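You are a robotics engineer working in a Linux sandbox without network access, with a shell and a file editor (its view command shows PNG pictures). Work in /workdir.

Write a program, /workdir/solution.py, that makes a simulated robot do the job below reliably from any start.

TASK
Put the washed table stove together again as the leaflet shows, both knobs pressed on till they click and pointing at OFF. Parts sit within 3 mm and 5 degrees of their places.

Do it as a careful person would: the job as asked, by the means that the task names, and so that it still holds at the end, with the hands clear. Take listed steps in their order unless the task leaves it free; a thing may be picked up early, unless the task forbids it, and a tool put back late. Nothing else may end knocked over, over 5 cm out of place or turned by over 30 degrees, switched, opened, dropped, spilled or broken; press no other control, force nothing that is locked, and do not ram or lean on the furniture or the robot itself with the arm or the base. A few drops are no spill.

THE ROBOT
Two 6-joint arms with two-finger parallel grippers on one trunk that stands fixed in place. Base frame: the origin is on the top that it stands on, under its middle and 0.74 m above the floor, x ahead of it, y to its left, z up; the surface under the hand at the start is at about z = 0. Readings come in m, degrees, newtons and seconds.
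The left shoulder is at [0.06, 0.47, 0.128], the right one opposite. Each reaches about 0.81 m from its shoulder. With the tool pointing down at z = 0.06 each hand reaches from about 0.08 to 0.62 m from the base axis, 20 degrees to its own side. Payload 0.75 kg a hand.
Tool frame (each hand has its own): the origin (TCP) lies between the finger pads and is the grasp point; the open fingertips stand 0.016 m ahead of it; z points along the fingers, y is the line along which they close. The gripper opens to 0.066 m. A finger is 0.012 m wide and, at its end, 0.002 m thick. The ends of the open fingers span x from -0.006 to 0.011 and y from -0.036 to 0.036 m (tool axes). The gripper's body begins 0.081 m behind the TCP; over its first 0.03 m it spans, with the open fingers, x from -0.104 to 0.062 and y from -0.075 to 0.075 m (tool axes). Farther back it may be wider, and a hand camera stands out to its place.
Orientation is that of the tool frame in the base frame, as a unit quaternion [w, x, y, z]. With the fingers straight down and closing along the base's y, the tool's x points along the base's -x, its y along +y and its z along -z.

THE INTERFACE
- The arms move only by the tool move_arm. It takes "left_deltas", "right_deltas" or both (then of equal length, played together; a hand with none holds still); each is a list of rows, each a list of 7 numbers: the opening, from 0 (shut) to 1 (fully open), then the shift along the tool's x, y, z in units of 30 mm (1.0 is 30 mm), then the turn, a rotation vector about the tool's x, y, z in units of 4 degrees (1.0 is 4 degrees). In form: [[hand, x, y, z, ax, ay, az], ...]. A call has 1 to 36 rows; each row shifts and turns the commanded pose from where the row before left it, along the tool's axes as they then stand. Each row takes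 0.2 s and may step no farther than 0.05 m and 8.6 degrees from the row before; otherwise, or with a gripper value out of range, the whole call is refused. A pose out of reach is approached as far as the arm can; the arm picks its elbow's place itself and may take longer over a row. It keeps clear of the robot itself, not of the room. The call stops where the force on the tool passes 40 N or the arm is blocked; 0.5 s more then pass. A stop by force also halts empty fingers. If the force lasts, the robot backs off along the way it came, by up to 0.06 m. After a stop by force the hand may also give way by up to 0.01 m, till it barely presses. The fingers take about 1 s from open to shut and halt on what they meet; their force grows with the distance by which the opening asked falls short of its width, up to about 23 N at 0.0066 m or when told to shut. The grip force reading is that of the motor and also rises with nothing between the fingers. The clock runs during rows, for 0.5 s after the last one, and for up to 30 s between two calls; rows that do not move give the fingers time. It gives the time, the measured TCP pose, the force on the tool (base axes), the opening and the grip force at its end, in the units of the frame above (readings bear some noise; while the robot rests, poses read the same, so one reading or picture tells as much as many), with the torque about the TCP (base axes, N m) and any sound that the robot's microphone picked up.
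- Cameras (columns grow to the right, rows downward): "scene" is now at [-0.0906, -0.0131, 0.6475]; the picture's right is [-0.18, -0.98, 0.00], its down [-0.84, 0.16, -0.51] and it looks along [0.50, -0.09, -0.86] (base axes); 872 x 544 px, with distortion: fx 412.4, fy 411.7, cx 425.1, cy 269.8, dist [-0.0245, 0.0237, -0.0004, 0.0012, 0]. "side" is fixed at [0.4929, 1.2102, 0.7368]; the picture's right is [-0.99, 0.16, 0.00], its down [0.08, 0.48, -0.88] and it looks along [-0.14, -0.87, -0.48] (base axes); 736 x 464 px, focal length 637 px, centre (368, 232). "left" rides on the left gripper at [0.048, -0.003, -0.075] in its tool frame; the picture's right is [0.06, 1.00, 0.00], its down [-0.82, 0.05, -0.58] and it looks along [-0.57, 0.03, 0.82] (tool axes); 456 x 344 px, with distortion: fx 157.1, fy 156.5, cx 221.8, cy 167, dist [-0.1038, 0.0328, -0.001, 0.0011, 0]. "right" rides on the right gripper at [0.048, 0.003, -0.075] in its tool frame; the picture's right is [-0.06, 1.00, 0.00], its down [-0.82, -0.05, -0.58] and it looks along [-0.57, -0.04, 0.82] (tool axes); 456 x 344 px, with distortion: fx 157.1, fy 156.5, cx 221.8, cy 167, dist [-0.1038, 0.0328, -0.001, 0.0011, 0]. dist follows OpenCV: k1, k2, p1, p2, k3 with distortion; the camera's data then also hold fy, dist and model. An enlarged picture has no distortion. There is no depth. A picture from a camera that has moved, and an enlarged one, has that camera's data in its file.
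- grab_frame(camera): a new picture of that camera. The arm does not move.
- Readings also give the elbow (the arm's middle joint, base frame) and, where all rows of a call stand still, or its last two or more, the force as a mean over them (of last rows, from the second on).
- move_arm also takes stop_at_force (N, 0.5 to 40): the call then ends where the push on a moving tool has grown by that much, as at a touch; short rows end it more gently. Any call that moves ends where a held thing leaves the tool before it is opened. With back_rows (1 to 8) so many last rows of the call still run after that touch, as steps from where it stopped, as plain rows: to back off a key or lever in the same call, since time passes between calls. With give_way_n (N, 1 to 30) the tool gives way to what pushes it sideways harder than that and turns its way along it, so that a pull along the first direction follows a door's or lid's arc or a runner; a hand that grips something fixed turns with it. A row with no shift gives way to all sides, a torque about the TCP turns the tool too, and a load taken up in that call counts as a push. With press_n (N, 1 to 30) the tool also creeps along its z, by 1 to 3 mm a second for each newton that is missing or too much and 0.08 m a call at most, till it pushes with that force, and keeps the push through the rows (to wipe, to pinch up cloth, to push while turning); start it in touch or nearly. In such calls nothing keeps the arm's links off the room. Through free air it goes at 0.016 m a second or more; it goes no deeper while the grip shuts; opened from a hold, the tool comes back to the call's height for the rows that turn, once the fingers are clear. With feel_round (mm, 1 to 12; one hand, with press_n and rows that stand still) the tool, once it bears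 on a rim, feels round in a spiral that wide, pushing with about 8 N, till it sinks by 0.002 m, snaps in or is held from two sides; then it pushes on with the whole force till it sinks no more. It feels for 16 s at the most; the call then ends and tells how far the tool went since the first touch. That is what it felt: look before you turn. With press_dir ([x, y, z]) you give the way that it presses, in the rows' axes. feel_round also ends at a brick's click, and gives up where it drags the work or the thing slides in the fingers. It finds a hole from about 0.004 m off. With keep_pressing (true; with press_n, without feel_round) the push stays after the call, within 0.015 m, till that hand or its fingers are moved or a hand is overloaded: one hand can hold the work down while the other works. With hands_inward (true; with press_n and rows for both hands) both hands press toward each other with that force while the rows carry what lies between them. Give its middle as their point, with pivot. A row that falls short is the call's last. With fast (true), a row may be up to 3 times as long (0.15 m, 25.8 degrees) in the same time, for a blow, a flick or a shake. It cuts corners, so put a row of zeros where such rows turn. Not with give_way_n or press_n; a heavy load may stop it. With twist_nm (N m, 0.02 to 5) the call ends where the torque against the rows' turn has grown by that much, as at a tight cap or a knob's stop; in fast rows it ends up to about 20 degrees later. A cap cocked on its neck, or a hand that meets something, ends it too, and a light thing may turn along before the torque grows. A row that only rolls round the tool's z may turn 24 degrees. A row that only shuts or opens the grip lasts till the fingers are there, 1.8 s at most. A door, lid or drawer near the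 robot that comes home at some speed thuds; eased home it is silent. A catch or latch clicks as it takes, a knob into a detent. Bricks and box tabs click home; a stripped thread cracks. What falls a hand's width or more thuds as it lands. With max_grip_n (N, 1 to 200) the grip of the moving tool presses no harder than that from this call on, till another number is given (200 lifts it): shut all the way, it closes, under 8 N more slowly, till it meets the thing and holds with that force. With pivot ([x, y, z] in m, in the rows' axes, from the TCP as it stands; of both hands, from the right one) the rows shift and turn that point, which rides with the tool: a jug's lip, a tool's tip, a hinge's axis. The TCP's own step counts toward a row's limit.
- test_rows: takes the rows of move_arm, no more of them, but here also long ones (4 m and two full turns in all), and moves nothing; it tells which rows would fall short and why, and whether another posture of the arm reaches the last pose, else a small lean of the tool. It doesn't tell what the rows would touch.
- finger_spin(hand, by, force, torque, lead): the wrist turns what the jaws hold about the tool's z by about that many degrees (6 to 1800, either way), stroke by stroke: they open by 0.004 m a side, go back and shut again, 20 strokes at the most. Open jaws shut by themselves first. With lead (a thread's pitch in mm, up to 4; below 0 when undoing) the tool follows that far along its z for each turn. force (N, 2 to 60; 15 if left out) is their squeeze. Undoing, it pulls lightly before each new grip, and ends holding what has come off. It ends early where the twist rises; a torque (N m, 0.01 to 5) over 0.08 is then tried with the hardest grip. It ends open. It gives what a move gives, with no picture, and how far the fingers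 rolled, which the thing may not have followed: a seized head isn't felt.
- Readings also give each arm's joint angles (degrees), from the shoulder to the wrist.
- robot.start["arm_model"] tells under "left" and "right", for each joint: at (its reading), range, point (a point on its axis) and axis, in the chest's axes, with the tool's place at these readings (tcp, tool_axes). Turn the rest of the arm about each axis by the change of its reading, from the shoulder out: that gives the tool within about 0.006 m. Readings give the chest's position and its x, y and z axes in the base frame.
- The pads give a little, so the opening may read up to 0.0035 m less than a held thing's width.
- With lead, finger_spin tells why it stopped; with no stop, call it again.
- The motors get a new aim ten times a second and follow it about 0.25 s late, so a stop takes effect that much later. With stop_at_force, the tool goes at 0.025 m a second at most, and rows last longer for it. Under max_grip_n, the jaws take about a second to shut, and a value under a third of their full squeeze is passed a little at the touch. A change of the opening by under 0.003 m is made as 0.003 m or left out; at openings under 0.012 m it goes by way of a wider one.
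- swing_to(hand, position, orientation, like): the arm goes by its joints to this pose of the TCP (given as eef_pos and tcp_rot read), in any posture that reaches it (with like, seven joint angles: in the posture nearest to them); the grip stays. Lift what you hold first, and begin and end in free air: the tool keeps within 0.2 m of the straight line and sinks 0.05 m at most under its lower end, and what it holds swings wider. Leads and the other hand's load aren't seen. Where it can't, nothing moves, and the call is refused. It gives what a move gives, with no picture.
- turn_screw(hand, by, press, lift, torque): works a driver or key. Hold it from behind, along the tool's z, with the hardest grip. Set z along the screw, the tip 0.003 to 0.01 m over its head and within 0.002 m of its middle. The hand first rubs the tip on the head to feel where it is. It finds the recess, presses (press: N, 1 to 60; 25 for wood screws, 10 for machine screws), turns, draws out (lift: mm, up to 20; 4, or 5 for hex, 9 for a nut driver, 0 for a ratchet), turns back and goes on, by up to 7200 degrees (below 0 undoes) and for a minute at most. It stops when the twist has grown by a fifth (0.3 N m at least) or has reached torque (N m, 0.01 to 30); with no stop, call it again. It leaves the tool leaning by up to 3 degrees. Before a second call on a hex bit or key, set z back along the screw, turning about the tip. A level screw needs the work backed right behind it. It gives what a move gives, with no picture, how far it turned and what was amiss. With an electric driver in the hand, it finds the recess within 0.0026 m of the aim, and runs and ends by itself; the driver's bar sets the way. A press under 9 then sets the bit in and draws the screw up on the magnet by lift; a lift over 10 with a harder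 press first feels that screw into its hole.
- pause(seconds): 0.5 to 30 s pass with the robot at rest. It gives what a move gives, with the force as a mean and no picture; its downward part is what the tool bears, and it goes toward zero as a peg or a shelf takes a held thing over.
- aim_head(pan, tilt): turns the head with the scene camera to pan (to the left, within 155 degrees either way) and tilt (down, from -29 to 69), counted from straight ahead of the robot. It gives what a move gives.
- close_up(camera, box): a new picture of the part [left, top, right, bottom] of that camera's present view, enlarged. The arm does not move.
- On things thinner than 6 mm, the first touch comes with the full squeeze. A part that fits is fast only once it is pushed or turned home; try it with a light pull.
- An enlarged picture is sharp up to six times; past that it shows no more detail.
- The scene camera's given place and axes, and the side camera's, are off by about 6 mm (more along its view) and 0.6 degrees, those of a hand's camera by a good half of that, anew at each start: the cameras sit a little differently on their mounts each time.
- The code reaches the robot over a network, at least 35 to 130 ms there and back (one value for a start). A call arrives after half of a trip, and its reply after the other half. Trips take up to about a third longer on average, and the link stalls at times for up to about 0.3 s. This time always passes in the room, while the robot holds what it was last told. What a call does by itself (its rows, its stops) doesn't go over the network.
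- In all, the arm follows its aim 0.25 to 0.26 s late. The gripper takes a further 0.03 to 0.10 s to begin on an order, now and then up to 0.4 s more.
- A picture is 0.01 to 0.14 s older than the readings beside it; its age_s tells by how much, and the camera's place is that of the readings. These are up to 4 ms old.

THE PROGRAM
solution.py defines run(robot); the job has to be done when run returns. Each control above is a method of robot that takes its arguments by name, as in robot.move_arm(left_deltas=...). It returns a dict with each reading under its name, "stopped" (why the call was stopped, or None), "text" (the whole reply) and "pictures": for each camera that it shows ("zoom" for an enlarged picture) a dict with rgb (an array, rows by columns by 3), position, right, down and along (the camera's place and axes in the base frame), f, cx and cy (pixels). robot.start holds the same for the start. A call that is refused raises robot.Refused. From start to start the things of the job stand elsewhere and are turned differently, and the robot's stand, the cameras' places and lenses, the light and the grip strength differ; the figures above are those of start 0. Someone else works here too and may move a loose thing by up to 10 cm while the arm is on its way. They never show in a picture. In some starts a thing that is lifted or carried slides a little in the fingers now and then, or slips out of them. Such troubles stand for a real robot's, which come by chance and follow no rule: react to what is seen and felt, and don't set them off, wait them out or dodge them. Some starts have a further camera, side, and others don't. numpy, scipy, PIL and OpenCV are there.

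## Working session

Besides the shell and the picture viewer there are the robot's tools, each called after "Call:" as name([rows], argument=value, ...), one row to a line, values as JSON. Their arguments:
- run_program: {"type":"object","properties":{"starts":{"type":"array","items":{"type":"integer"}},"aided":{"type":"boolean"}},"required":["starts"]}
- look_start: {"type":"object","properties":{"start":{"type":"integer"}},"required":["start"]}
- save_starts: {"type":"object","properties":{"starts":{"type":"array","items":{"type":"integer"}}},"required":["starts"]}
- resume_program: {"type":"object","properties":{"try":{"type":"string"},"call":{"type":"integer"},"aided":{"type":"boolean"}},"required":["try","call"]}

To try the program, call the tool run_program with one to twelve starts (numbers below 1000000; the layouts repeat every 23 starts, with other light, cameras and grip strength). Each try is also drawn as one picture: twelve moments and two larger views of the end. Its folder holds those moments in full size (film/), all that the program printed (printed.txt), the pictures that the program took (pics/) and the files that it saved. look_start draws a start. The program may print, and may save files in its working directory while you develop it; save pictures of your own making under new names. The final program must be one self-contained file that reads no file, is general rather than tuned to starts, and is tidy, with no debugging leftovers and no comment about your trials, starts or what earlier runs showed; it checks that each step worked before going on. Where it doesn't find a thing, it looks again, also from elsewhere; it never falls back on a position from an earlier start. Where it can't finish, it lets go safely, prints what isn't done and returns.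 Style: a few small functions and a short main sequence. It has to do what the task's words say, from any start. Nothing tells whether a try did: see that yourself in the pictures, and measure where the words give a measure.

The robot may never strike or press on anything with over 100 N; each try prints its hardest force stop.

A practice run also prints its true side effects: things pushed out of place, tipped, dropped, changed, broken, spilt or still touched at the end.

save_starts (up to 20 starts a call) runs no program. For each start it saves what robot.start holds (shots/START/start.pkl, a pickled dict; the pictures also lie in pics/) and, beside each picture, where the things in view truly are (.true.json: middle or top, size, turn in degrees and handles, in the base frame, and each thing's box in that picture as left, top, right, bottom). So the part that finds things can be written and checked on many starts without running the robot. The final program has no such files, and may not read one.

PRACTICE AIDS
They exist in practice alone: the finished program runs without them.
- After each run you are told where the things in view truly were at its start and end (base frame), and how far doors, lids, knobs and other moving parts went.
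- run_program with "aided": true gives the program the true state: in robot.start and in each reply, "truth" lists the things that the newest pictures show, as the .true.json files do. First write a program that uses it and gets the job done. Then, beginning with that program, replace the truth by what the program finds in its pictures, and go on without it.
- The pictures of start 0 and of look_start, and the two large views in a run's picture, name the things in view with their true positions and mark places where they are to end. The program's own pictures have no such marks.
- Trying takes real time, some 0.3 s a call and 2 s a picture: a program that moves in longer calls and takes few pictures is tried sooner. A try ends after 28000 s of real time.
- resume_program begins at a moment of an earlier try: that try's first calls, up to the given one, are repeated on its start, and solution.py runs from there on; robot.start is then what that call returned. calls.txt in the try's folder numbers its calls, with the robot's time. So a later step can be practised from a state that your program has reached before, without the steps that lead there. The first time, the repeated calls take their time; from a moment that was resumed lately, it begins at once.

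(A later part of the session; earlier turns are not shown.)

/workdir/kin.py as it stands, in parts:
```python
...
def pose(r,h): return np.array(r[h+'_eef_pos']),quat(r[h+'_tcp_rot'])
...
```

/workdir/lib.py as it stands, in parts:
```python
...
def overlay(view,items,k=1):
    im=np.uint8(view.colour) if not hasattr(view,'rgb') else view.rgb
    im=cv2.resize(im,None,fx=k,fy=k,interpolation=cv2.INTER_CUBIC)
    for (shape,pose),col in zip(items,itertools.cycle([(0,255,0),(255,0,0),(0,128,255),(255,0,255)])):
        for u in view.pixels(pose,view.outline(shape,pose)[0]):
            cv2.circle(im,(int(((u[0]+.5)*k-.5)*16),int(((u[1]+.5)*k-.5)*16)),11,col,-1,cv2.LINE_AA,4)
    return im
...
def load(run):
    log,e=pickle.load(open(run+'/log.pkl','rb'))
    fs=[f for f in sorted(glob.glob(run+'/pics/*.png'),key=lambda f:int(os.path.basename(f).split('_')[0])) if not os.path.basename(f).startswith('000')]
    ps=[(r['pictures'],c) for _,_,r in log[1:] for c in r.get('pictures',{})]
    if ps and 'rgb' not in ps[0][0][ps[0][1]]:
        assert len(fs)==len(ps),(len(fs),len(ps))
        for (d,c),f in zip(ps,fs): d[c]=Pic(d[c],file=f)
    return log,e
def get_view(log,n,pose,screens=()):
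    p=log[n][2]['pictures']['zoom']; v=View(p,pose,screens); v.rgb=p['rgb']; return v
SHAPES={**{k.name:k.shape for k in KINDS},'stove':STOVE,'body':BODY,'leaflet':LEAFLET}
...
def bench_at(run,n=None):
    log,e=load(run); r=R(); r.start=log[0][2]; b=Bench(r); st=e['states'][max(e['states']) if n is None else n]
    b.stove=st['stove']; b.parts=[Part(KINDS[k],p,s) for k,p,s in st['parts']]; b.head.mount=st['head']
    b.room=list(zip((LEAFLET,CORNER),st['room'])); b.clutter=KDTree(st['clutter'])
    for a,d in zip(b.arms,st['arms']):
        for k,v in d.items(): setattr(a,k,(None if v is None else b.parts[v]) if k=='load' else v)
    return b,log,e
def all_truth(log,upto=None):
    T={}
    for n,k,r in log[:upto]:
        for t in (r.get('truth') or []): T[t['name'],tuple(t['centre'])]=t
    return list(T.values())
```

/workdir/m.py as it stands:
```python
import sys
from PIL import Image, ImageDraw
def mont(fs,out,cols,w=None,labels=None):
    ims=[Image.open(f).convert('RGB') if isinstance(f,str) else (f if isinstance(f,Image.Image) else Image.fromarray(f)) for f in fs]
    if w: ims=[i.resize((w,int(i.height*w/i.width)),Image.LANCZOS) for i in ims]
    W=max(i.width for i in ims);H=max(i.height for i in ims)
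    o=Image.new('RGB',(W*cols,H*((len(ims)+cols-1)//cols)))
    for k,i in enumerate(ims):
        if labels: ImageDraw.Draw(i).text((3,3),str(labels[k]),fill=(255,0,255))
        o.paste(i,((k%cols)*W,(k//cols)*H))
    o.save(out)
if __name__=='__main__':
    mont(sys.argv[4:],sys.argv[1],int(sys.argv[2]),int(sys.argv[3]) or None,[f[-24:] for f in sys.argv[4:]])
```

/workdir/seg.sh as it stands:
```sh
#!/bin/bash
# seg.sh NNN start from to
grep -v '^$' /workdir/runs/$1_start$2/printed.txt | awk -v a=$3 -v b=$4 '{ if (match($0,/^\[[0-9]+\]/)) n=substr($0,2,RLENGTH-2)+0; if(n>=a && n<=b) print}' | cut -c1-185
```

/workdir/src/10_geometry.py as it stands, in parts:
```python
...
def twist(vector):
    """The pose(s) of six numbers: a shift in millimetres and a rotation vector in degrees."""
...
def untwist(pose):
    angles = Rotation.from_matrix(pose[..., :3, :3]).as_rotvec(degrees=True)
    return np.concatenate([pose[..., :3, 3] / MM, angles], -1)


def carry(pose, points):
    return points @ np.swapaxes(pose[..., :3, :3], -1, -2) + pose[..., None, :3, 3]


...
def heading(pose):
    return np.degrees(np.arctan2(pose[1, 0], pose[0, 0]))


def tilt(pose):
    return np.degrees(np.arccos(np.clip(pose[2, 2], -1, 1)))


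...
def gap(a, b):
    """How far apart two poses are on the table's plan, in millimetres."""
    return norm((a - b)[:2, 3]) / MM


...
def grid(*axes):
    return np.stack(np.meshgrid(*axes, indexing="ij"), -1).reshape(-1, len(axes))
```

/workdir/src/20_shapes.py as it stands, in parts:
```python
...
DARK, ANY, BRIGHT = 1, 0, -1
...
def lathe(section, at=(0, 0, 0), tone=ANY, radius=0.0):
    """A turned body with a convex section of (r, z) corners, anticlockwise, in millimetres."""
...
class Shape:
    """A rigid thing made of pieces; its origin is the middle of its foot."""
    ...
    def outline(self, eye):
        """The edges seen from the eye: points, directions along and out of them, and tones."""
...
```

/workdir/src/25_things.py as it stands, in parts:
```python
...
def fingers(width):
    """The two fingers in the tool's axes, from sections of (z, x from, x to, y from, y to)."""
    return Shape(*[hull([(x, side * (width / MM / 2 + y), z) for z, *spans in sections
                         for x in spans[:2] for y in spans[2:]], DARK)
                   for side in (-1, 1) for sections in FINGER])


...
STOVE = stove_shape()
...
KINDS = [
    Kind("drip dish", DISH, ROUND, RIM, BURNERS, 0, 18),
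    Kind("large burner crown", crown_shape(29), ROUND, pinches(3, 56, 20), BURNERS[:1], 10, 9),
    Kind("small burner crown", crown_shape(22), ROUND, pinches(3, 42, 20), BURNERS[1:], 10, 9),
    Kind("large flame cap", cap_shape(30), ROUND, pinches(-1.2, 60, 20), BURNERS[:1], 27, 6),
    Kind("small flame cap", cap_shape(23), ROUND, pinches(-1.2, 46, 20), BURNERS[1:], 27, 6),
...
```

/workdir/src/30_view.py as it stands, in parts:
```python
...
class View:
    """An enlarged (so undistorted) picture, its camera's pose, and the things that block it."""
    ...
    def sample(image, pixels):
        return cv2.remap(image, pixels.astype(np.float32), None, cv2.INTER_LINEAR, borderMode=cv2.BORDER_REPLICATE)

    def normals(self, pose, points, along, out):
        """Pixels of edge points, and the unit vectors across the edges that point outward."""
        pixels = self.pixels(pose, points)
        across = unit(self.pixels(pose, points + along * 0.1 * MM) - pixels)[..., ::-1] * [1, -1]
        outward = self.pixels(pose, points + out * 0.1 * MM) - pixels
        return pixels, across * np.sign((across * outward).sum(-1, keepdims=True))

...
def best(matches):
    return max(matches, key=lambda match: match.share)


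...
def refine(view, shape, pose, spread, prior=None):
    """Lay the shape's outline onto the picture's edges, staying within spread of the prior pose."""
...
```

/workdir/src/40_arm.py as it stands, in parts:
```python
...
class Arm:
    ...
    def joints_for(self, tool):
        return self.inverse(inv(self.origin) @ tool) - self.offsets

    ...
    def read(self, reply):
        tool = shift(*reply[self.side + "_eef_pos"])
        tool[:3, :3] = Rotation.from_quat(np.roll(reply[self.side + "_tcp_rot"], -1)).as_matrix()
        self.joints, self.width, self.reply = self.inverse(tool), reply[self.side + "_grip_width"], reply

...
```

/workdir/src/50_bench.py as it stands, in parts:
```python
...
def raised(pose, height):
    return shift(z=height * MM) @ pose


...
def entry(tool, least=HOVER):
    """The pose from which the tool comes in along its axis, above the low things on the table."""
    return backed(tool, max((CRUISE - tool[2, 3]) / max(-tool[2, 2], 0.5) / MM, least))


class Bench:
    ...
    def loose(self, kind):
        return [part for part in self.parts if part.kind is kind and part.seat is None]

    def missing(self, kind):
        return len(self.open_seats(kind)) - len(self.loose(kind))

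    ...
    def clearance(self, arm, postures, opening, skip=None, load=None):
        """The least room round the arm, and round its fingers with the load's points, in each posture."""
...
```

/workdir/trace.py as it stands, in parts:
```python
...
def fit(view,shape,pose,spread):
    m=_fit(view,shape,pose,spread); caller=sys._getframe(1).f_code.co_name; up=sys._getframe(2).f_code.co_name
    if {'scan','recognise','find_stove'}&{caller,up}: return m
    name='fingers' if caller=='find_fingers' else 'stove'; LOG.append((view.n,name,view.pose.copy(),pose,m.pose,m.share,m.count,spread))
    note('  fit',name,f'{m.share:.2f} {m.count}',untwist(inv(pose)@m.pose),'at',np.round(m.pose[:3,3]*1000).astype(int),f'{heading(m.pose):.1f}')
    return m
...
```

```bash
cd /workdir && cat > a43.py <<'EOF'
exec(open('/workdir/lib.py').read())
ims=[]
for run,n in (('runs/018_start48',117),('runs/018_start48',109)):
    log,e=load(run); F=[f for f in e['fits'] if f[0]==n][0]
    v=get_view(log,n,F[2]); ims.append(overlay(v,[(fingers(0.066),F[4])],2))
for run,n in (('runs/018_start39',115),('runs/018_start48',119)):
    log,e=load(run); F=[f for f in e['fits'] if f[0]==n][0]
    v=get_view(log,n,F[2]); ims.append(overlay(v,[(STOVE,F[4]),(STOVE,F[3])],2))
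mont(ims,'v/a.png',2,900,list(range(4)))
EOF
python3 a43.py; grep -h "fit fingers" runs/01[4568]*/printed.txt | awk '{$1="";print}' | cut -c1-70 | sort -k9 | head -80 | awk '{printf "%s%s", $0, (NR%2?"   |":"\n")}' | sed 's/fit fingers//g; s/at \[[^|]*//g'
```

```text
  0.68 104 [-0.4 1.1 -1.5 -0.1 -0.0 0.1] |  0.65 100 [ 3.5 -0.0 -0.9 -0.0 0.2 -0.4] 
  0.67 100 [-1.4 -0.0 -3.5 -0.0 -0.0 0.2] |  0.69 100 [-2.3 -3.5 -4.2 0.2 -0.0 0.2] 
  0.69 99 [-2.3 -3.5 -4.2 0.2 -0.0 0.2] |  0.67 101 [ 2.4 4.6 -0.9 -0.0 0.3 0.3] 
  0.66 99 [ 2.4 4.6 -0.9 -0.0 0.3 0.3] |  0.63 102 [ 0.7 -0.6 4.2 -0.0 0.4 0.7] 
  0.64 102 [-4.2 -0.1 2.5 0.1 -0.0 0.5] |  0.70 111 [-4.1 -1.9 3.1 0.0 -0.1 -0.0] 
  0.70 111 [-4.1 -1.9 3.1 0.0 -0.1 -0.0] |  0.67 101 [-0.9 2.3 -1.4 -0.2 -0.1 -0.2] 
  0.66 98 [-1.4 -0.0 -3.4 -0.0 -0.1 0.1] |  0.67 113 [-5.0 0.7 8.6 -0.0 -0.1 0.1] 
  0.71 97 [ 3.9 0.4 -6.6 -0.2 -0.0 -0.7] |  0.68 111 [-5.0 2.6 5.3 -0.0 -0.2 -0.6] 
  0.72 113 [-1.3 -1.3 1.2 -0.0 -0.2 0.0] |  0.70 107 [ 4.9 1.4 -0.8 -0.2 0.2 0.1] 
  0.69 106 [ 4.9 1.4 -0.8 -0.2 0.2 0.1] |  0.70 105 [ 0.5 0.7 -3.3 -0.2 0.4 0.0] 
  0.68 98 [ 2.9 -0.0 -4.2 -0.3 0.2 -0.3] |  0.68 104 [ 1.4 0.6 -1.2 0.0 -0.1 0.1] 
  0.71 108 [-0.3 -3.7 -0.6 0.2 0.0 -0.1] |  0.62 98 [ 3.9 0.9 0.3 0.0 0.1 -0.2] 
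  0.69 109 [-1.0 0.2 2.2 -0.2 0.0 0.1] |  0.65 104 [-1.0 0.2 2.2 -0.2 0.0 0.1] 
  0.63 96 [ 3.5 -0.0 -0.9 0.0 0.2 -0.4] |  0.64 92 [ 1.0 -1.0 -5.5 0.1 -0.0 1.0] 
  0.69 110 [-0.4 -0.1 2.6 -0.0 0.1 -0.3] |  0.55 82 [ 2.2 1.1 -1.9 0.1 0.0 0.3] 
  0.65 103 [-1.3 3.9 2.8 -0.0 0.1 0.0] |  0.64 100 [ 1.8 -0.4 0.4 0.1 0.1 0.1] 
  0.63 96 [ 1.5 0.0 -2.4 0.1 0.1 0.6] |  0.68 113 [-5.5 -1.6 6.1 0.0 0.1 0.1] 
  0.68 113 [-5.5 -1.6 6.1 0.0 0.1 0.1] |  0.66 105 [-2.9 1.0 2.4 0.1 0.1 0.2] 
  0.66 105 [-2.9 1.0 2.5 0.1 0.1 0.2] |  0.67 109 [ 0.2 1.1 4.2 0.1 0.3 -0.0] 
  0.67 109 [ 0.2 1.1 4.2 0.1 0.3 -0.0] |  0.55 81 [ 1.0 4.6 -2.4 0.1 0.3 0.3] 
  0.56 83 [ 1.0 4.6 -2.4 0.1 0.3 0.3] |  0.61 95 [-1.2 -1.9 0.2 0.3 0.1 0.3] 
  0.58 93 [-3.0 2.8 2.7 0.1 0.1 0.3] |  0.65 102 [-1.4 1.0 2.0 0.1 0.1 0.5] 
  0.59 95 [ 1.1 4.3 3.6 0.1 0.7 -0.4] |  0.60 98 [ 0.3 -2.2 4.6 0.2 0.1 0.1] 
  0.68 110 [-0.8 -0.5 3.4 -0.4 0.2 0.1] |  0.68 110 [-0.8 -0.5 3.4 -0.4 0.2 0.1] 
  0.65 103 [-1.3 4.0 2.8 -0.0 0.2 0.1] |  0.62 95 [ 1.9 -0.9 -1.1 0.2 0.2 0.1] 
  0.59 97 [ 0.3 -2.2 4.7 0.2 0.2 0.1] |  0.63 95 [-0.7 -0.7 -2.4 0.1 0.2 0.3] 
  0.60 93 [ 2.3 -1.0 0.7 0.4 -0.0 -0.0] |  0.60 94 [ 2.3 -1.0 0.7 0.4 -0.0 -0.0] 
  0.69 109 [-2.2 3.4 1.9 -0.0 0.4 -0.1] |
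```

View /workdir/v/a.png

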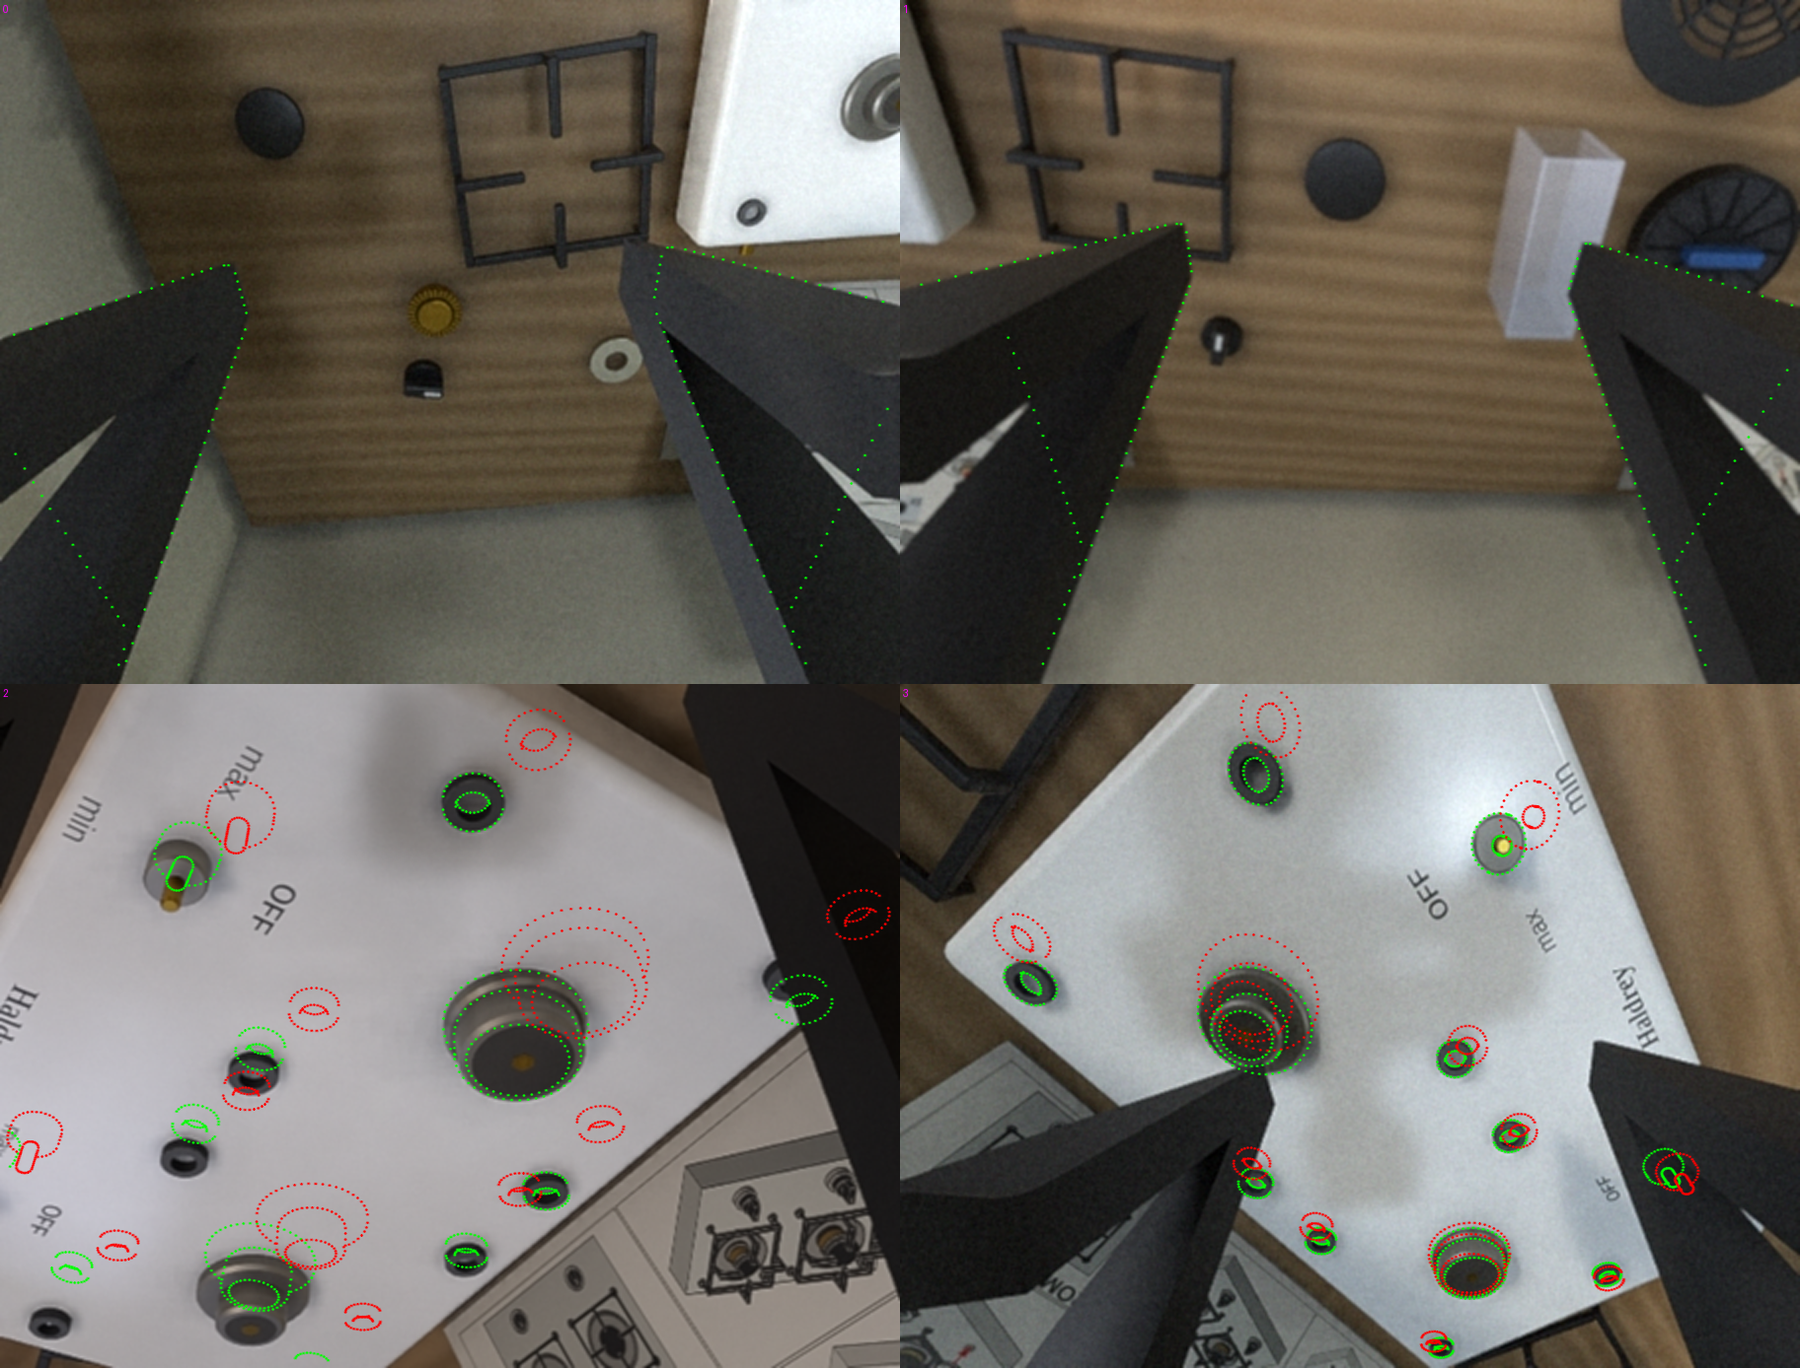

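```bash
cd /workdir && cat > sh2.py <<'EOF'
exec(open('/workdir/lib.py').read())
# sh2.py run:n ...  best (green) and first (red) fit
ims=[];C={}
for a in sys.argv[1:]:
    r,s,n=a.split(':'); n=int(n); run=f'runs/{r}_start{s}'
    if run not in C: C[run]=load(run)
    log,e=C[run]; F=[f for f in e['fits'] if f[0]==n and f[1] in SHAPES]
    if not F: ims.append(log[n][2]['pictures']['zoom']['rgb']); continue
    B=max(F,key=lambda f:f[5]); v=get_view(log,n,F[0][2]); v.rgb=np.uint8(255*(v.rgb/255)**0.6)
    ims.append(overlay(v,[(SHAPES[f[1]],f[4]) for f in ([B] if B is F[0] else [B,F[0]])],2 if v.size[0]<600 else 1))
mont(ims,'v/a.png',3,608,sys.argv[1:])
EOF
python3 sh2.py 018:48:678 018:48:690 018:35:260 018:35:302 018:35:315 018:51:197 018:51:304 018:38:372 018:36:399
```

```text
(no output)
```

View /workdir/v/a.png

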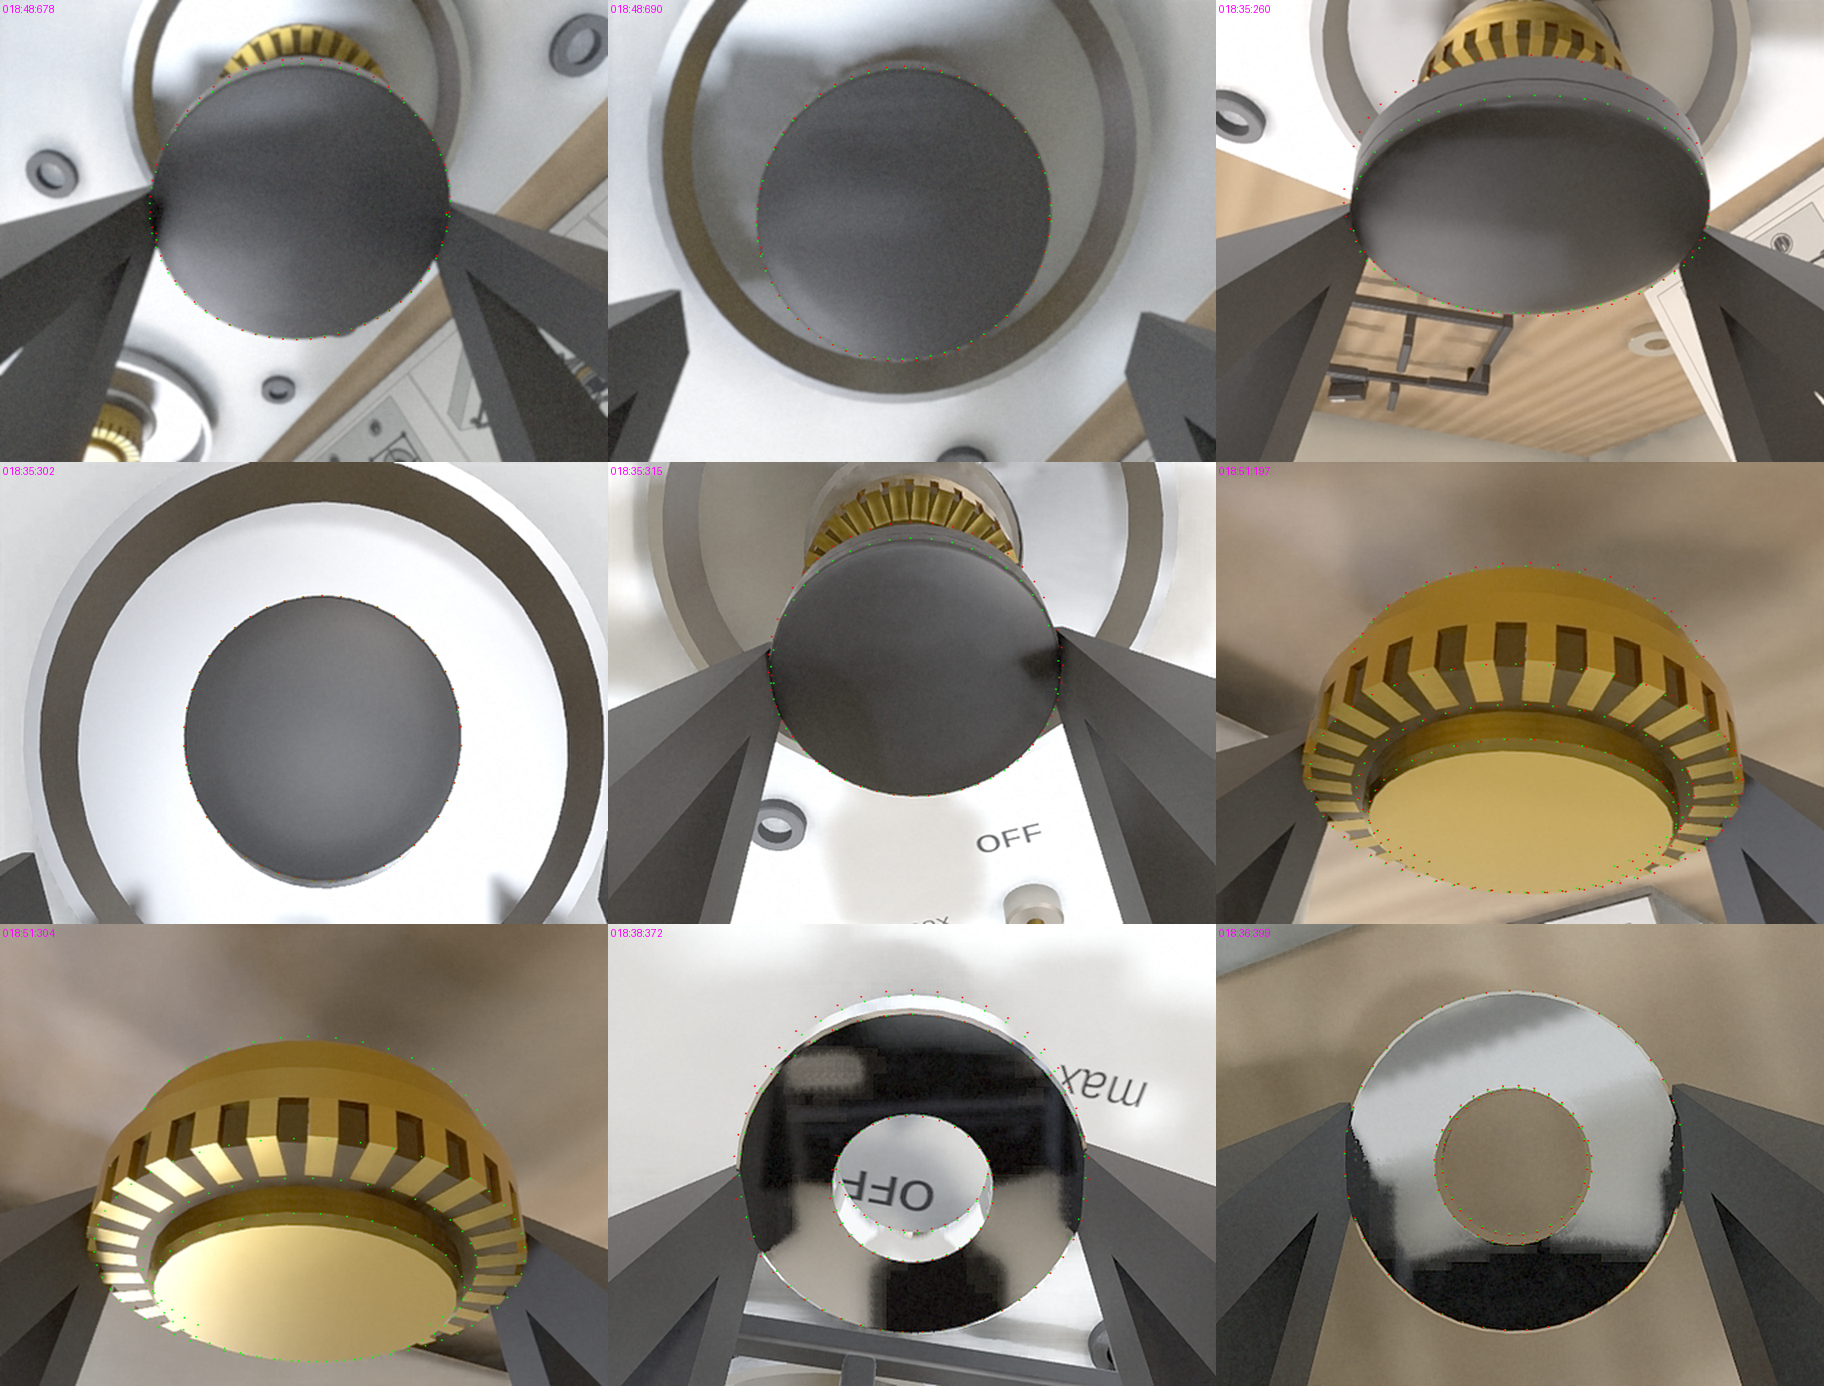

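```bash
cd /workdir && ./seg.sh 018 36 457 560 | head -14; cat > a42.py <<'EOF'
exec(open('/workdir/lib.py').read())
run='runs/018_start36'
b,log,e=bench_at(run); kind=KINDS[-1]; print(b.missing(kind)); p=b.loose(kind)[0]; arm=b.arms[0]
print(run,np.round(p.pose[:3,3]*1000),heading(p.pose),'leaflet',np.round(b.room[0][1][:3,3]*1000),heading(b.room[0][1]),b.room[1][1][:3,3], arm.offsets)
print([(q.kind.name,np.round(q.pose[:2,3]*1000)) for q in b.parts if gap(q.pose,p.pose)<150], len(b.clutter.data), b.clutter.query(p.pose[:2,3]))
for k,g in enumerate(kind.grasps):
    tool=p.pose@g.tool; qs=[arm.joints_for(t) for t in (tool,raised(tool,33),entry(tool))]
    if qs[0][2]>20: print(k,np.round(qs[0]).astype(int),np.round(qs[2]).astype(int),np.round(b.clearance(arm,qs,g.opening,p).T*1000).astype(int).tolist())
EOF
python3 a42.py; ls runs/018_start36/film
```

```text
[457]   approach stove knob 0.01/0.01 [ 0.0  0.0  0.0  0.0  0.0  0.0] at [ 578  314    0] err [-36.9  52.9   0.5] tilt 0.5/0 yaw 3.9 FAILED
Looking again: the stove knob is not where it was.
[470]   fit stove 0.69 1492 [ 0.3 -0.1  0.4 -0.0 -0.0 -0.0] at [327 -45   0] -88.4
[502]   see stove knob 0.92 123 at [ 615  261    0] err [-0.1  0.4 -0.3] tilt 0.0/0 yaw 1.0
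[504]   see stove knob 0.52 15 at [ 381  106   60] err [-233.9 -154.8   59.9] tilt 0.0/0 yaw -167.7
[506]   see stove knob 0.25 38 at [ 245  514    0] err [-370.4  252.5    0.2] tilt 0.0/0 yaw 158.8
[508] SURVEY missing [] corner [ 770.0 -635.0] cpu 18
Looking again: no stove knob is in sight and within reach.
[520]   fit stove 0.69 1486 [ 0.2 -0.0  0.3 -0.0 -0.0 -0.0] at [327 -45   0] -88.4
[552]   see stove knob 0.92 123 at [ 615  261    0] err [-0.1  0.4 -0.2] tilt 0.0/0 yaw 1.3
[554]   see stove knob 0.25 36 at [  79 -487    0] err [-165.1 -346.3  -69.2] tilt 0.1/0 yaw 7.6
[556]   see stove knob 0.29 44 at [ 242  513    0] err [-373.0  252.3   -0.1] tilt 0.1/0 yaw 103.1
[558] SURVEY missing [] corner [ 770.0 -635.0] cpu 17
Looking again: no stove knob is in sight and within reach.
0
runs/018_start36 [615.0 261.0  -0.0] 169.93515608339544 leaflet [ 609.0    8.0    0.0] -91.14543890432984 [ 0.8 -0.6  0.0] [ 1.2 -0.2  0.1 -4.7 -0.8  1.2]
[('stove knob', array([ 615.0,  261.0]))] 1705 (0.2849958780228829, np.int64(1400))
1 [-17  60  31 -10  88  83] [-15  60  11 -11 108  81] [[-36, -23, 11], [16, 16, 45]]
2 [-13  59  36 -23  86  90] [ -8  62  11 -25 107  84] [[-22, -18, 20], [21, 26, 70]]
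3 [-10  59  38 -33  85  95] [ -3  64  11 -35 108  86] [[5, 5, 22], [21, 25, 70]]
4 [ -8  62  39 -43  87  99] [  3  66  11 -45 110  89] [[20, 18, 24], [22, 25, 70]]
13 [-17  59  32 -10  88 -96] [-14  60  11 -11 108 -99] [[1, 1, 18], [19, 26, 55]]
14 [-13  59  37 -23  85 -90] [ -7  62  11 -25 108 -96] [[16, 16, 20], [19, 29, 70]]
15 [-10  60  38 -33  85 -85] [ -2  64  11 -35 108 -93] [[18, 16, 22], [19, 29, 70]]
16 [-22  62  25   5  94 168] [-22  60  11   5 110 168] [[-43, -34, 7], [-31, -28, -3]]
21 [-23  44  61   8  61 166] [-24  34  61   8  72 166] [[-28, -14, 20], [-26, -21, 5]]
22 [-24  37  78  15  39 160] [-26  20  86  14  48 160] [[-11, 2, 28], [-19, -17, 17]]
23 [-25  34  88  27  23 147] [-28  12 102  25  31 148] [[-4, 12, 28], [-18, -12, 37]]
25 [-23  46  58   8  62 -14] [-24  35  58   8  73 -14] [[-33, -16, -5], [-30, -25, 4]]
26 [-24  38  76  14  40 -20] [-26  21  84  14  48 -20] [[-14, -3, 28], [-22, -17, 15]]
27 [-25  34  87  26  24 -32] [-28  13 100  24  32 -31] [[-6, 1, 28], [-20, -15, 32]]
28 [-26  33  95  70  13 -75] [-30   5 116  55  19 -63] [[3, 6, 28], [-14, -9, 61]]
00_0s.png
01_36s.png
02_102s.png
03_149s.png
04_218s.png
05_343s.png
06_479s.png
07_732s.png
08_862s.png
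09_1007s.png
10_1252s.png
11_1391s.png
```

```bash
cd /workdir && cat > a44.py <<'EOF'
exec(open('/workdir/lib.py').read())
for run in sorted(glob.glob('runs/01[4-9]*')+glob.glob('runs/02*')):
    if not os.path.exists(run+'/log.pkl'): continue
    log,e=pickle.load(open(run+'/log.pkl','rb'))
    for n,(name,k,r) in enumerate(log):
        if r.get('stopped') and 'left the tool' in r['stopped']:
            side='left' if 'left hand' in r['stopped'] else 'right'
            T=[t for t in e['track'] if t['n']==n][0]
            after=[t for t in all_truth(log[n+1:n+70]) if t['name']==T['load']]
            print(run[5:],n,T['load'],'rows',len(k[side+'_deltas']),r['stopped'][11:17],'from',np.round(np.array(log[n-1][2].get(side+'_eef_pos',log[n-2][2].get(side+'_eef_pos')))*1000),'to',np.round(np.array(r[side+'_eef_pos'])*1000),[(np.round(np.array(t['centre'])*1000).astype(int).tolist(),t['tilt']) for t in after][:3])
EOF
python3 a44.py
```

```text
015_start31 132 drip dish rows 7 row 7  from [ 177.0  207.0   20.0] to [ 178.0  210.0   56.0] [([231, 246, 7], 0), ([212, -367, 7], 0)]
016_start35 355 large flame cap rows 20 row 9  from [ 487.0  396.0  129.0] to [ 508.0  201.0  148.0] [([572, 211, 6], 178)]
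016_start36 254 large flame cap rows 6 row 6  from [ 494.0  431.0   19.0] to [ 494.0  433.0   46.0] [([490, 430, 5], 0)]
016_start38 284 small flame cap rows 8 row 6  from [ 376.0 -549.0   39.0] to [ 384.0 -518.0  123.0] [([438, -569, 5], 180)]
016_start39 358 large flame cap rows 6 row 4  from [ 346.0  332.0   26.0] to [ 348.0  331.0   48.0] [([352, 330, 5], 0)]
018_start34 304 large burner crown rows 6 row 6  from [ 310.0  355.0   20.0] to [ 310.0  356.0   49.0] [([305, 357, 11], 0)]
018_start34 565 pan stand rows 5 row 5  from [ 417.0 -407.0   74.0] to [ 419.0 -407.0  132.0] [([436, 193, 25], 0), ([415, -425, 25], 0)]
018_start37 138 drip dish rows 8 row 8  from [ 274.0   84.0   56.0] to [ 301.0   45.0  130.0] [([289, 49, 7], 0), ([180, -614, 7], 0)]
018_start37 249 drip dish rows 7 row 6  from [ 241.0   83.0   22.0] to [ 241.0   84.0   61.0] [([291, 50, 7], 0), ([180, -614, 7], 0)]
018_start37 358 drip dish rows 7 row 7  from [ 234.0 -622.0   20.0] to [ 233.0 -622.0   56.0] [([291, 50, 7], 0), ([179, -612, 7], 0)]
018_start49 136 drip dish rows 7 row 5  from [ 214.0 -267.0   56.0] to [ 248.0 -258.0  113.0] [([249, 320, 7], 0), ([183, -279, 7], 0)]
```

```bash
cd /workdir && cat > a45.py <<'EOF'
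exec(open('/workdir/lib.py').read())
def contrast(view,shape,pose):
    points,along,out,tone=view.outline(shape,pose); px,ac=view.normals(pose,points,along,out)
    a,b=np.log(view.sample(view.colour,np.array([px+2*ac,px-2*ac]))+30).mean(2)
    return np.mean((a-b)*tone)
for run in sorted(glob.glob('runs/01[468]*')):
    if not os.path.exists(run+'/log.pkl'): continue
    log,e=load(run)
    for F in [f for f in e['fits'] if f[1]=='fingers']:
        v=get_view(log,F[0],F[2]); sh=fingers(0.066)
        ms=[fit(v,sh,F[3]@twist([x,y,z,0,0,0]),(3,3,3,.4,.4,.4)) for x in (0,) for y in (-4,0,4) for z in (-6,0,6)]
        ms=[refine(v,sh,m.pose,(5,4,6,.4,.4,.4),F[3]) for m in ms]
        cs=[contrast(v,sh,m.pose) for m in ms]; k=np.argmax(cs); d=untwist(inv(F[4])@ms[k].pose)
        alt=[(round(c,2),round(m.share,2)) for c,m in zip(cs,ms) if norm(untwist(inv(ms[k].pose)@m.pose)[:3])>1.5]
        print(run[5:],F[0],f'{cs[k]:.2f} {ms[k].share:.2f}',untwist(inv(F[3])@ms[k].pose),'DIFF' if norm(d[:3])>1 else '',len(alt),max(alt,default=''))
EOF
python3 a45.py | sed 's/np.float[0-9]*//g' | awk '/DIFF/ || $NF!="0"' | head -50
```

```text
016_start33 113 0.30 0.54 [ 2.1  1.1 -1.8  0.1  0.1  0.3]  1 ((0.23), 0.38)
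016_start34 111 0.33 0.56 [ 1.0  4.6 -2.4  0.1  0.2  0.3]  2 ((0.31), 0.5)
016_start35 119 0.58 0.68 [-5.5 -1.6  6.1  0.0  0.1  0.1]  3 ((0.49), 0.63)
016_start36 109 0.54 0.69 [-2.3 -3.5 -4.2  0.2 -0.0  0.2]  1 ((0.33), 0.36)
016_start40 117 0.35 0.68 [-4.9  2.6  5.1 -0.0 -0.2 -0.6]  2 ((0.31), 0.71)
016_start46 113 0.32 0.60 [ 0.3 -2.2  4.6  0.2  0.2  0.1]  1 ((0.27), 0.58)
018_start34 111 0.33 0.55 [ 1.0  4.6 -2.4  0.1  0.3  0.3]  2 ((0.31), 0.51)
018_start35 119 0.58 0.68 [-5.5 -1.6  6.1  0.0  0.1  0.1]  3 ((0.49), 0.63)
018_start36 109 0.54 0.69 [-2.3 -3.5 -4.2  0.2 -0.0  0.2]  1 ((0.32), 0.38)
018_start46 113 0.32 0.59 [ 0.3 -2.2  4.7  0.2  0.2  0.1]  1 ((0.27), 0.55)
018_start48 117 0.30 0.65 [ 1.1 -1.0 -5.6  0.1 -0.0  1.1]  2 ((0.27), 0.55)
018_start49 117 0.40 0.67 [-5.0  0.6  8.7 -0.0 -0.1  0.1]  2 ((0.3), 0.63)
018_start51 117 0.39 0.71 [ 3.9  0.4 -6.8 -0.2  0.0 -0.7]  1 ((0.18), 0.38)
```

```bash
cd /workdir && cat > a46.py <<'EOF'
exec(open('/workdir/lib.py').read())
import time
for run in sorted(glob.glob('runs/018*')+glob.glob('runs/016_start3[39]')+glob.glob('runs/016_start4[012]')+glob.glob('runs/015*')):
    log,e=load(run); FF=[f for f in e['fits'] if f[1]=='fingers']
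    for G in FF:
        F=[f for f in e['fits'] if f[0]==G[0]+2][0]
        mount=inv(G[4])@G[2]
        v=get_view(log,F[0],F[2],[(fingers(.066),F[2]@inv(mount))]); t=time.time()
        guesses=v.pose@twist(grid([0],[0],[0],*[(-4,0,4)]*3))@inv(v.pose)@F[3]
        ms=[fit(v,STOVE,g,(6,6,4,2,2,2)) for g in guesses]; b=best(ms)
        print(run[5:],F[0],f'old {F[5]:.2f} new {b.share:.2f} n_good',sum(m.share>b.share-.05 for m in ms),'cam err',untwist(inv(v.pose)@F[3]@inv(b.pose)@v.pose),f'{time.time()-t:.1f}s',flush=True)
EOF
python3 a46.py
```

```text
015_start29 109 old 0.76 new 0.76 n_good 5 cam err [-2.4  4.1  1.9 -0.5  2.4  2.8] 4.0s
015_start29 117 old 0.89 new 0.89 n_good 23 cam err [-0.1 -2.5 -0.5  0.2  0.2  1.4] 3.3s
015_start30 109 old 0.79 new 0.79 n_good 10 cam err [ 0.4  0.5  3.2  0.5  1.8  1.9] 4.2s
015_start30 117 old 0.80 new 0.80 n_good 17 cam err [ 1.2 -0.1  1.3  0.3  0.6  1.0] 3.6s
015_start31 109 old 0.87 new 0.88 n_good 14 cam err [ 6.5  0.4  2.8  2.0 -0.4  2.5] 4.0s
015_start31 117 old 0.84 new 0.85 n_good 14 cam err [ 1.5 -0.7  0.6  0.6 -1.8  3.0] 3.8s
015_start32 109 old 0.87 new 0.87 n_good 15 cam err [ 1.5 -1.4  0.3 -0.4 -0.0 -0.3] 4.3s
015_start32 117 old 0.84 new 0.84 n_good 12 cam err [-17.4   1.0  -1.2   3.9   2.0  -4.5] 4.4s
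016_start33 115 old 0.80 new 0.80 n_good 8 cam err [ 8.3  1.9  2.4  2.5 -0.6  6.5] 4.8s
016_start33 123 old 0.83 new 0.83 n_good 14 cam err [-8.3  1.6 -0.1  2.6 -0.4 -1.5] 4.5s
016_start39 113 old 0.83 new 0.83 n_good 5 cam err [ 9.1  0.1 -1.8  3.8  2.0 -0.5] 4.9s
016_start39 121 old 0.82 new 0.82 n_good 19 cam err [-2.2 -0.6  2.6 -0.1  1.7 -2.9] 4.3s
016_start40 111 old 0.82 new 0.82 n_good 7 cam err [-1.7 -2.1 -0.5  0.1 -2.4 -5.0] 4.6s
016_start40 119 old 0.79 new 0.79 n_good 12 cam err [-6.7 -2.1 -2.6  1.7  2.7  1.8] 4.1s
016_start41 111 old 0.77 new 0.77 n_good 10 cam err [-1.1  1.4 -0.1  1.1  1.4 -2.6] 4.8s
016_start41 119 old 0.85 new 0.86 n_good 12 cam err [ 2.1 -2.6 -1.4 -1.2  1.3  3.4] 4.7s
016_start42 113 old 0.95 new 0.95 n_good 16 cam err [ 3.0  1.1  0.6  0.6 -0.4  1.5] 4.7s
016_start42 121 old 0.88 new 0.88 n_good 8 cam err [-0.0 -1.8 -1.5 -0.5  1.4  1.2] 4.9s
018_start34 113 old 0.78 new 0.78 n_good 7 cam err [-4.5 -0.6  0.4  0.7  1.1 -5.0] 5.0s
018_start34 121 old 0.85 new 0.85 n_good 15 cam err [-7.1 -0.3 -1.9  3.0 -0.5  1.4] 4.0s
018_start35 113 old 0.85 new 0.85 n_good 9 cam err [-1.6 -0.8 -0.6 -0.5  0.3 -1.7] 4.6s
018_start35 121 old 0.94 new 0.95 n_good 13 cam err [-2.8 -2.1 -1.4 -0.3  3.0  1.6] 4.1s
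018_start36 111 old 0.86 new 0.86 n_good 9 cam err [-1.6 -2.8 -1.4 -0.5 -3.8 -3.0] 4.8s
018_start36 119 old 0.82 new 0.82 n_good 12 cam err [ 5.1  1.7  5.2 -0.9 -2.7 -1.2] 4.9s
018_start37 113 old 0.82 new 0.82 n_good 9 cam err [ 5.7  2.2 -0.9  2.3  2.6 -0.9] 4.8s
018_start37 121 old 0.90 new 0.90 n_good 19 cam err [-3.2  0.5 -1.5  2.0  0.6  3.8] 4.2s
018_start38 111 old 0.86 new 0.86 n_good 12 cam err [ 1.5 -0.1  1.7  1.1  1.6 -1.8] 4.5s
018_start38 119 old 0.83 new 0.84 n_good 11 cam err [-0.1  2.5  4.0 -0.8 -0.0 -7.2] 4.1s
018_start39 115 old 0.33 new 0.83 n_good 6 cam err [ 8.9 -0.3 -1.7  3.8  2.1 -0.5] 4.7s
018_start46 115 old 0.82 new 0.83 n_good 11 cam err [ 7.4  0.4 -2.6  1.6 -0.5  1.1] 5.0s
018_start46 123 old 0.90 new 0.90 n_good 17 cam err [ 1.4  1.0  2.6 -0.1 -1.9  0.3] 4.4s
018_start47 115 old 0.88 new 0.88 n_good 14 cam err [ 3.4 -2.5 -0.2 -0.1 -2.8  0.6] 4.6s
018_start47 123 old 0.85 new 0.85 n_good 12 cam err [ 4.4  0.8  2.2 -1.4  0.8 -0.7] 4.5s
018_start48 111 old 0.80 new 0.81 n_good 12 cam err [ 1.4 -0.1  0.9  0.5  0.3  1.3] 4.6s
018_start48 119 old 0.78 new 0.78 n_good 10 cam err [  1.2   2.4 -11.8   1.4   0.3   3.5] 4.2s
018_start49 111 old 0.91 new 0.91 n_good 16 cam err [-4.5  0.5  2.3 -0.8  1.7  0.3] 4.4s
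018_start49 119 old 0.84 new 0.84 n_good 12 cam err [-1.0  0.2 -0.2  0.6  0.4  1.9] 4.5s
018_start50 113 old 0.87 new 0.87 n_good 16 cam err [ 2.2 -1.4 -0.1  1.8 -0.1 -1.1] 4.4s
018_start50 121 old 0.80 new 0.81 n_good 15 cam err [ 3.7 -0.6 -0.0 -1.0  0.3  1.2] 4.1s
018_start51 111 old 0.83 new 0.83 n_good 9 cam err [ 3.4  0.2  0.1  1.1 -1.4  0.2] 4.4s
018_start51 119 old 0.85 new 0.85 n_good 19 cam err [-2.7 -0.4  0.2  0.5 -1.1 -0.5] 4.1s
```

```bash
cd /workdir && cat > ev.py <<'EOF'
exec(open('/workdir/lib.py').read())
def collect(names,runs):
    D=[]
    for run in runs:
        if not os.path.exists(run+'/log.pkl'): continue
        log,e=load(run); ks=sorted(e['states'])
        if len(ks)<2: continue
        st=e['states'][ks[1]]
        for n in sorted({f[0] for f in e['fits'] if f[1] in names}):
            side=log[n][1].get('camera')
            if side not in('left','right'): continue
            F=[f for f in e['fits'] if f[0]==n and f[1] in names]
            if len(F)<2: continue
            w=[r[side+'_grip_width'] for _,_,r in log[:n] if side+'_grip_width' in r][-1]
            tool=F[0][2]@inv(st['arms'][side=='right']['mount'])
            T=[t for t in log[n][2].get('truth') or [] if t['name']==F[0][1]]
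            if not T: continue
            t=min(T,key=lambda t:norm(t['centre'][:2]-F[0][3][:2,3]))
            if norm(t['centre'][:2]-F[0][3][:2,3])>0.015 or t['tilt']>90: continue
            D.append(dict(run=run,n=n,name=F[0][1],pic=log[n][2]['pictures']['zoom'],cam=F[0][2],tool=tool,w=w,t=t,G=[(f[3],f[7]) for f in F]))
    return D
def evaluate(D,variants,pen=0.05):
    R={k:[] for k in variants}
    for d in D:
        v=View(d['pic'],d['cam'],[(fingers(d['w']),d['tool'])])
        for k,shapes in variants.items():
            ms=[fit(v,shapes[d['name']],p,s) for p,s in d['G']]
            i=np.argmax([m.share-pen*min(j,2.5) for j,m in enumerate(ms)]); m=ms[i]
            c=carry(m.pose,np.array([[0,0,d['t']['size'][2]/2]]))[0]
            R[k].append([m.share,i,abs(tilt(m.pose)-d['t']['tilt']),*((c-d['t']['centre'])*1000),*(m.pose[:3,3]*1000)])
    return {k:np.array(r) for k,r in R.items()}
def report(D,R):
    for k,r in R.items():
        print(k,'share min %.2f p5 %.2f med %.2f'%tuple(np.percentile(r[:,0],[0,5,50])),'nonfirst',int((r[:,1]>0).sum()),'tilt>2.5:',int((r[:,2]>2.5).sum()),'of',len(r),'xy rms %.2f z mean %.2f sd %.2f'%(np.sqrt((r[:,3:5]**2).sum(1).mean()),r[:,5].mean(),r[:,5].std()),[(D[i]['run'][5:8]+D[i]['run'][14:],D[i]['n'],round(r[i,2])) for i in np.flatnonzero(r[:,2]>2.5)][:8])
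EOF
cat > a47.py <<'EOF'
exec(open('/workdir/ev.py').read())
D=collect(['large flame cap','small flame cap'],sorted(glob.glob('runs/018*')))
def var(f): return {'large flame cap':f(30),'small flame cap':f(23)}
def body(r,rad=1): return lathe([(0, 0), (r, 0), (r, 7.6), (r / 2, 9.4), (0, 10)], tone=DARK, radius=rad)
V={'old':var(cap_shape)}
for z,dr in ((7.0,0.1),(7.3,0.3),(7.5,0.7),(6.5,0.0)):
    V[f'crease {z} {dr}']=var(lambda r:Shape(body(r),lathe([(0,z-2),(r-dr,z),(0,z+0.1)],tone=DARK)))
R=evaluate(D,V); report(D,R)
EOF
time python3 a47.py
```

```text
old share min 0.43 p5 0.60 med 0.88 nonfirst 10 tilt>2.5: 17 of 154 xy rms 1.93 z mean 0.46 sd 0.84 [('01835', 260, 4), ('01835', 262, 3), ('01835', 266, 6), ('01835', 315, 4), ('01835', 318, 4), ('01835', 322, 4), ('01837', 758, 5), ('01848', 678, 4)]
crease 7.0 0.1 share min 0.41 p5 0.62 med 0.87 nonfirst 11 tilt>2.5: 6 of 154 xy rms 1.94 z mean 0.61 sd 0.76 [('01835', 322, 4), ('01848', 682, 3), ('01848', 695, 4), ('01848', 710, 4), ('01849', 395, 3), ('01849', 399, 3)]
crease 7.3 0.3 share min 0.46 p5 0.60 med 0.81 nonfirst 27 tilt>2.5: 8 of 154 xy rms 1.98 z mean 0.85 sd 0.72 [('01848', 682, 3), ('01848', 695, 4), ('01848', 697, 4), ('01848', 703, 3), ('01848', 706, 3), ('01848', 710, 4), ('01849', 395, 19), ('01849', 399, 3)]
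crease 7.5 0.7 share min 0.34 p5 0.45 med 0.56 nonfirst 34 tilt>2.5: 12 of 154 xy rms 2.21 z mean 1.42 sd 1.06 [('01835', 266, 6), ('01835', 318, 4), ('01835', 322, 4), ('01836', 298, 3), ('01846', 296, 5), ('01848', 682, 3), ('01848', 695, 4), ('01848', 697, 4)]
crease 6.5 0.0 share min 0.31 p5 0.52 med 0.87 nonfirst 21 tilt>2.5: 6 of 154 xy rms 1.92 z mean 0.59 sd 0.76 [('01835', 266, 6), ('01835', 322, 4), ('01848', 682, 3), ('01848', 695, 3), ('01849', 395, 3), ('01849', 399, 3)]
real	1m22.095s
user	1m21.604s
sys	0m2.075s
```

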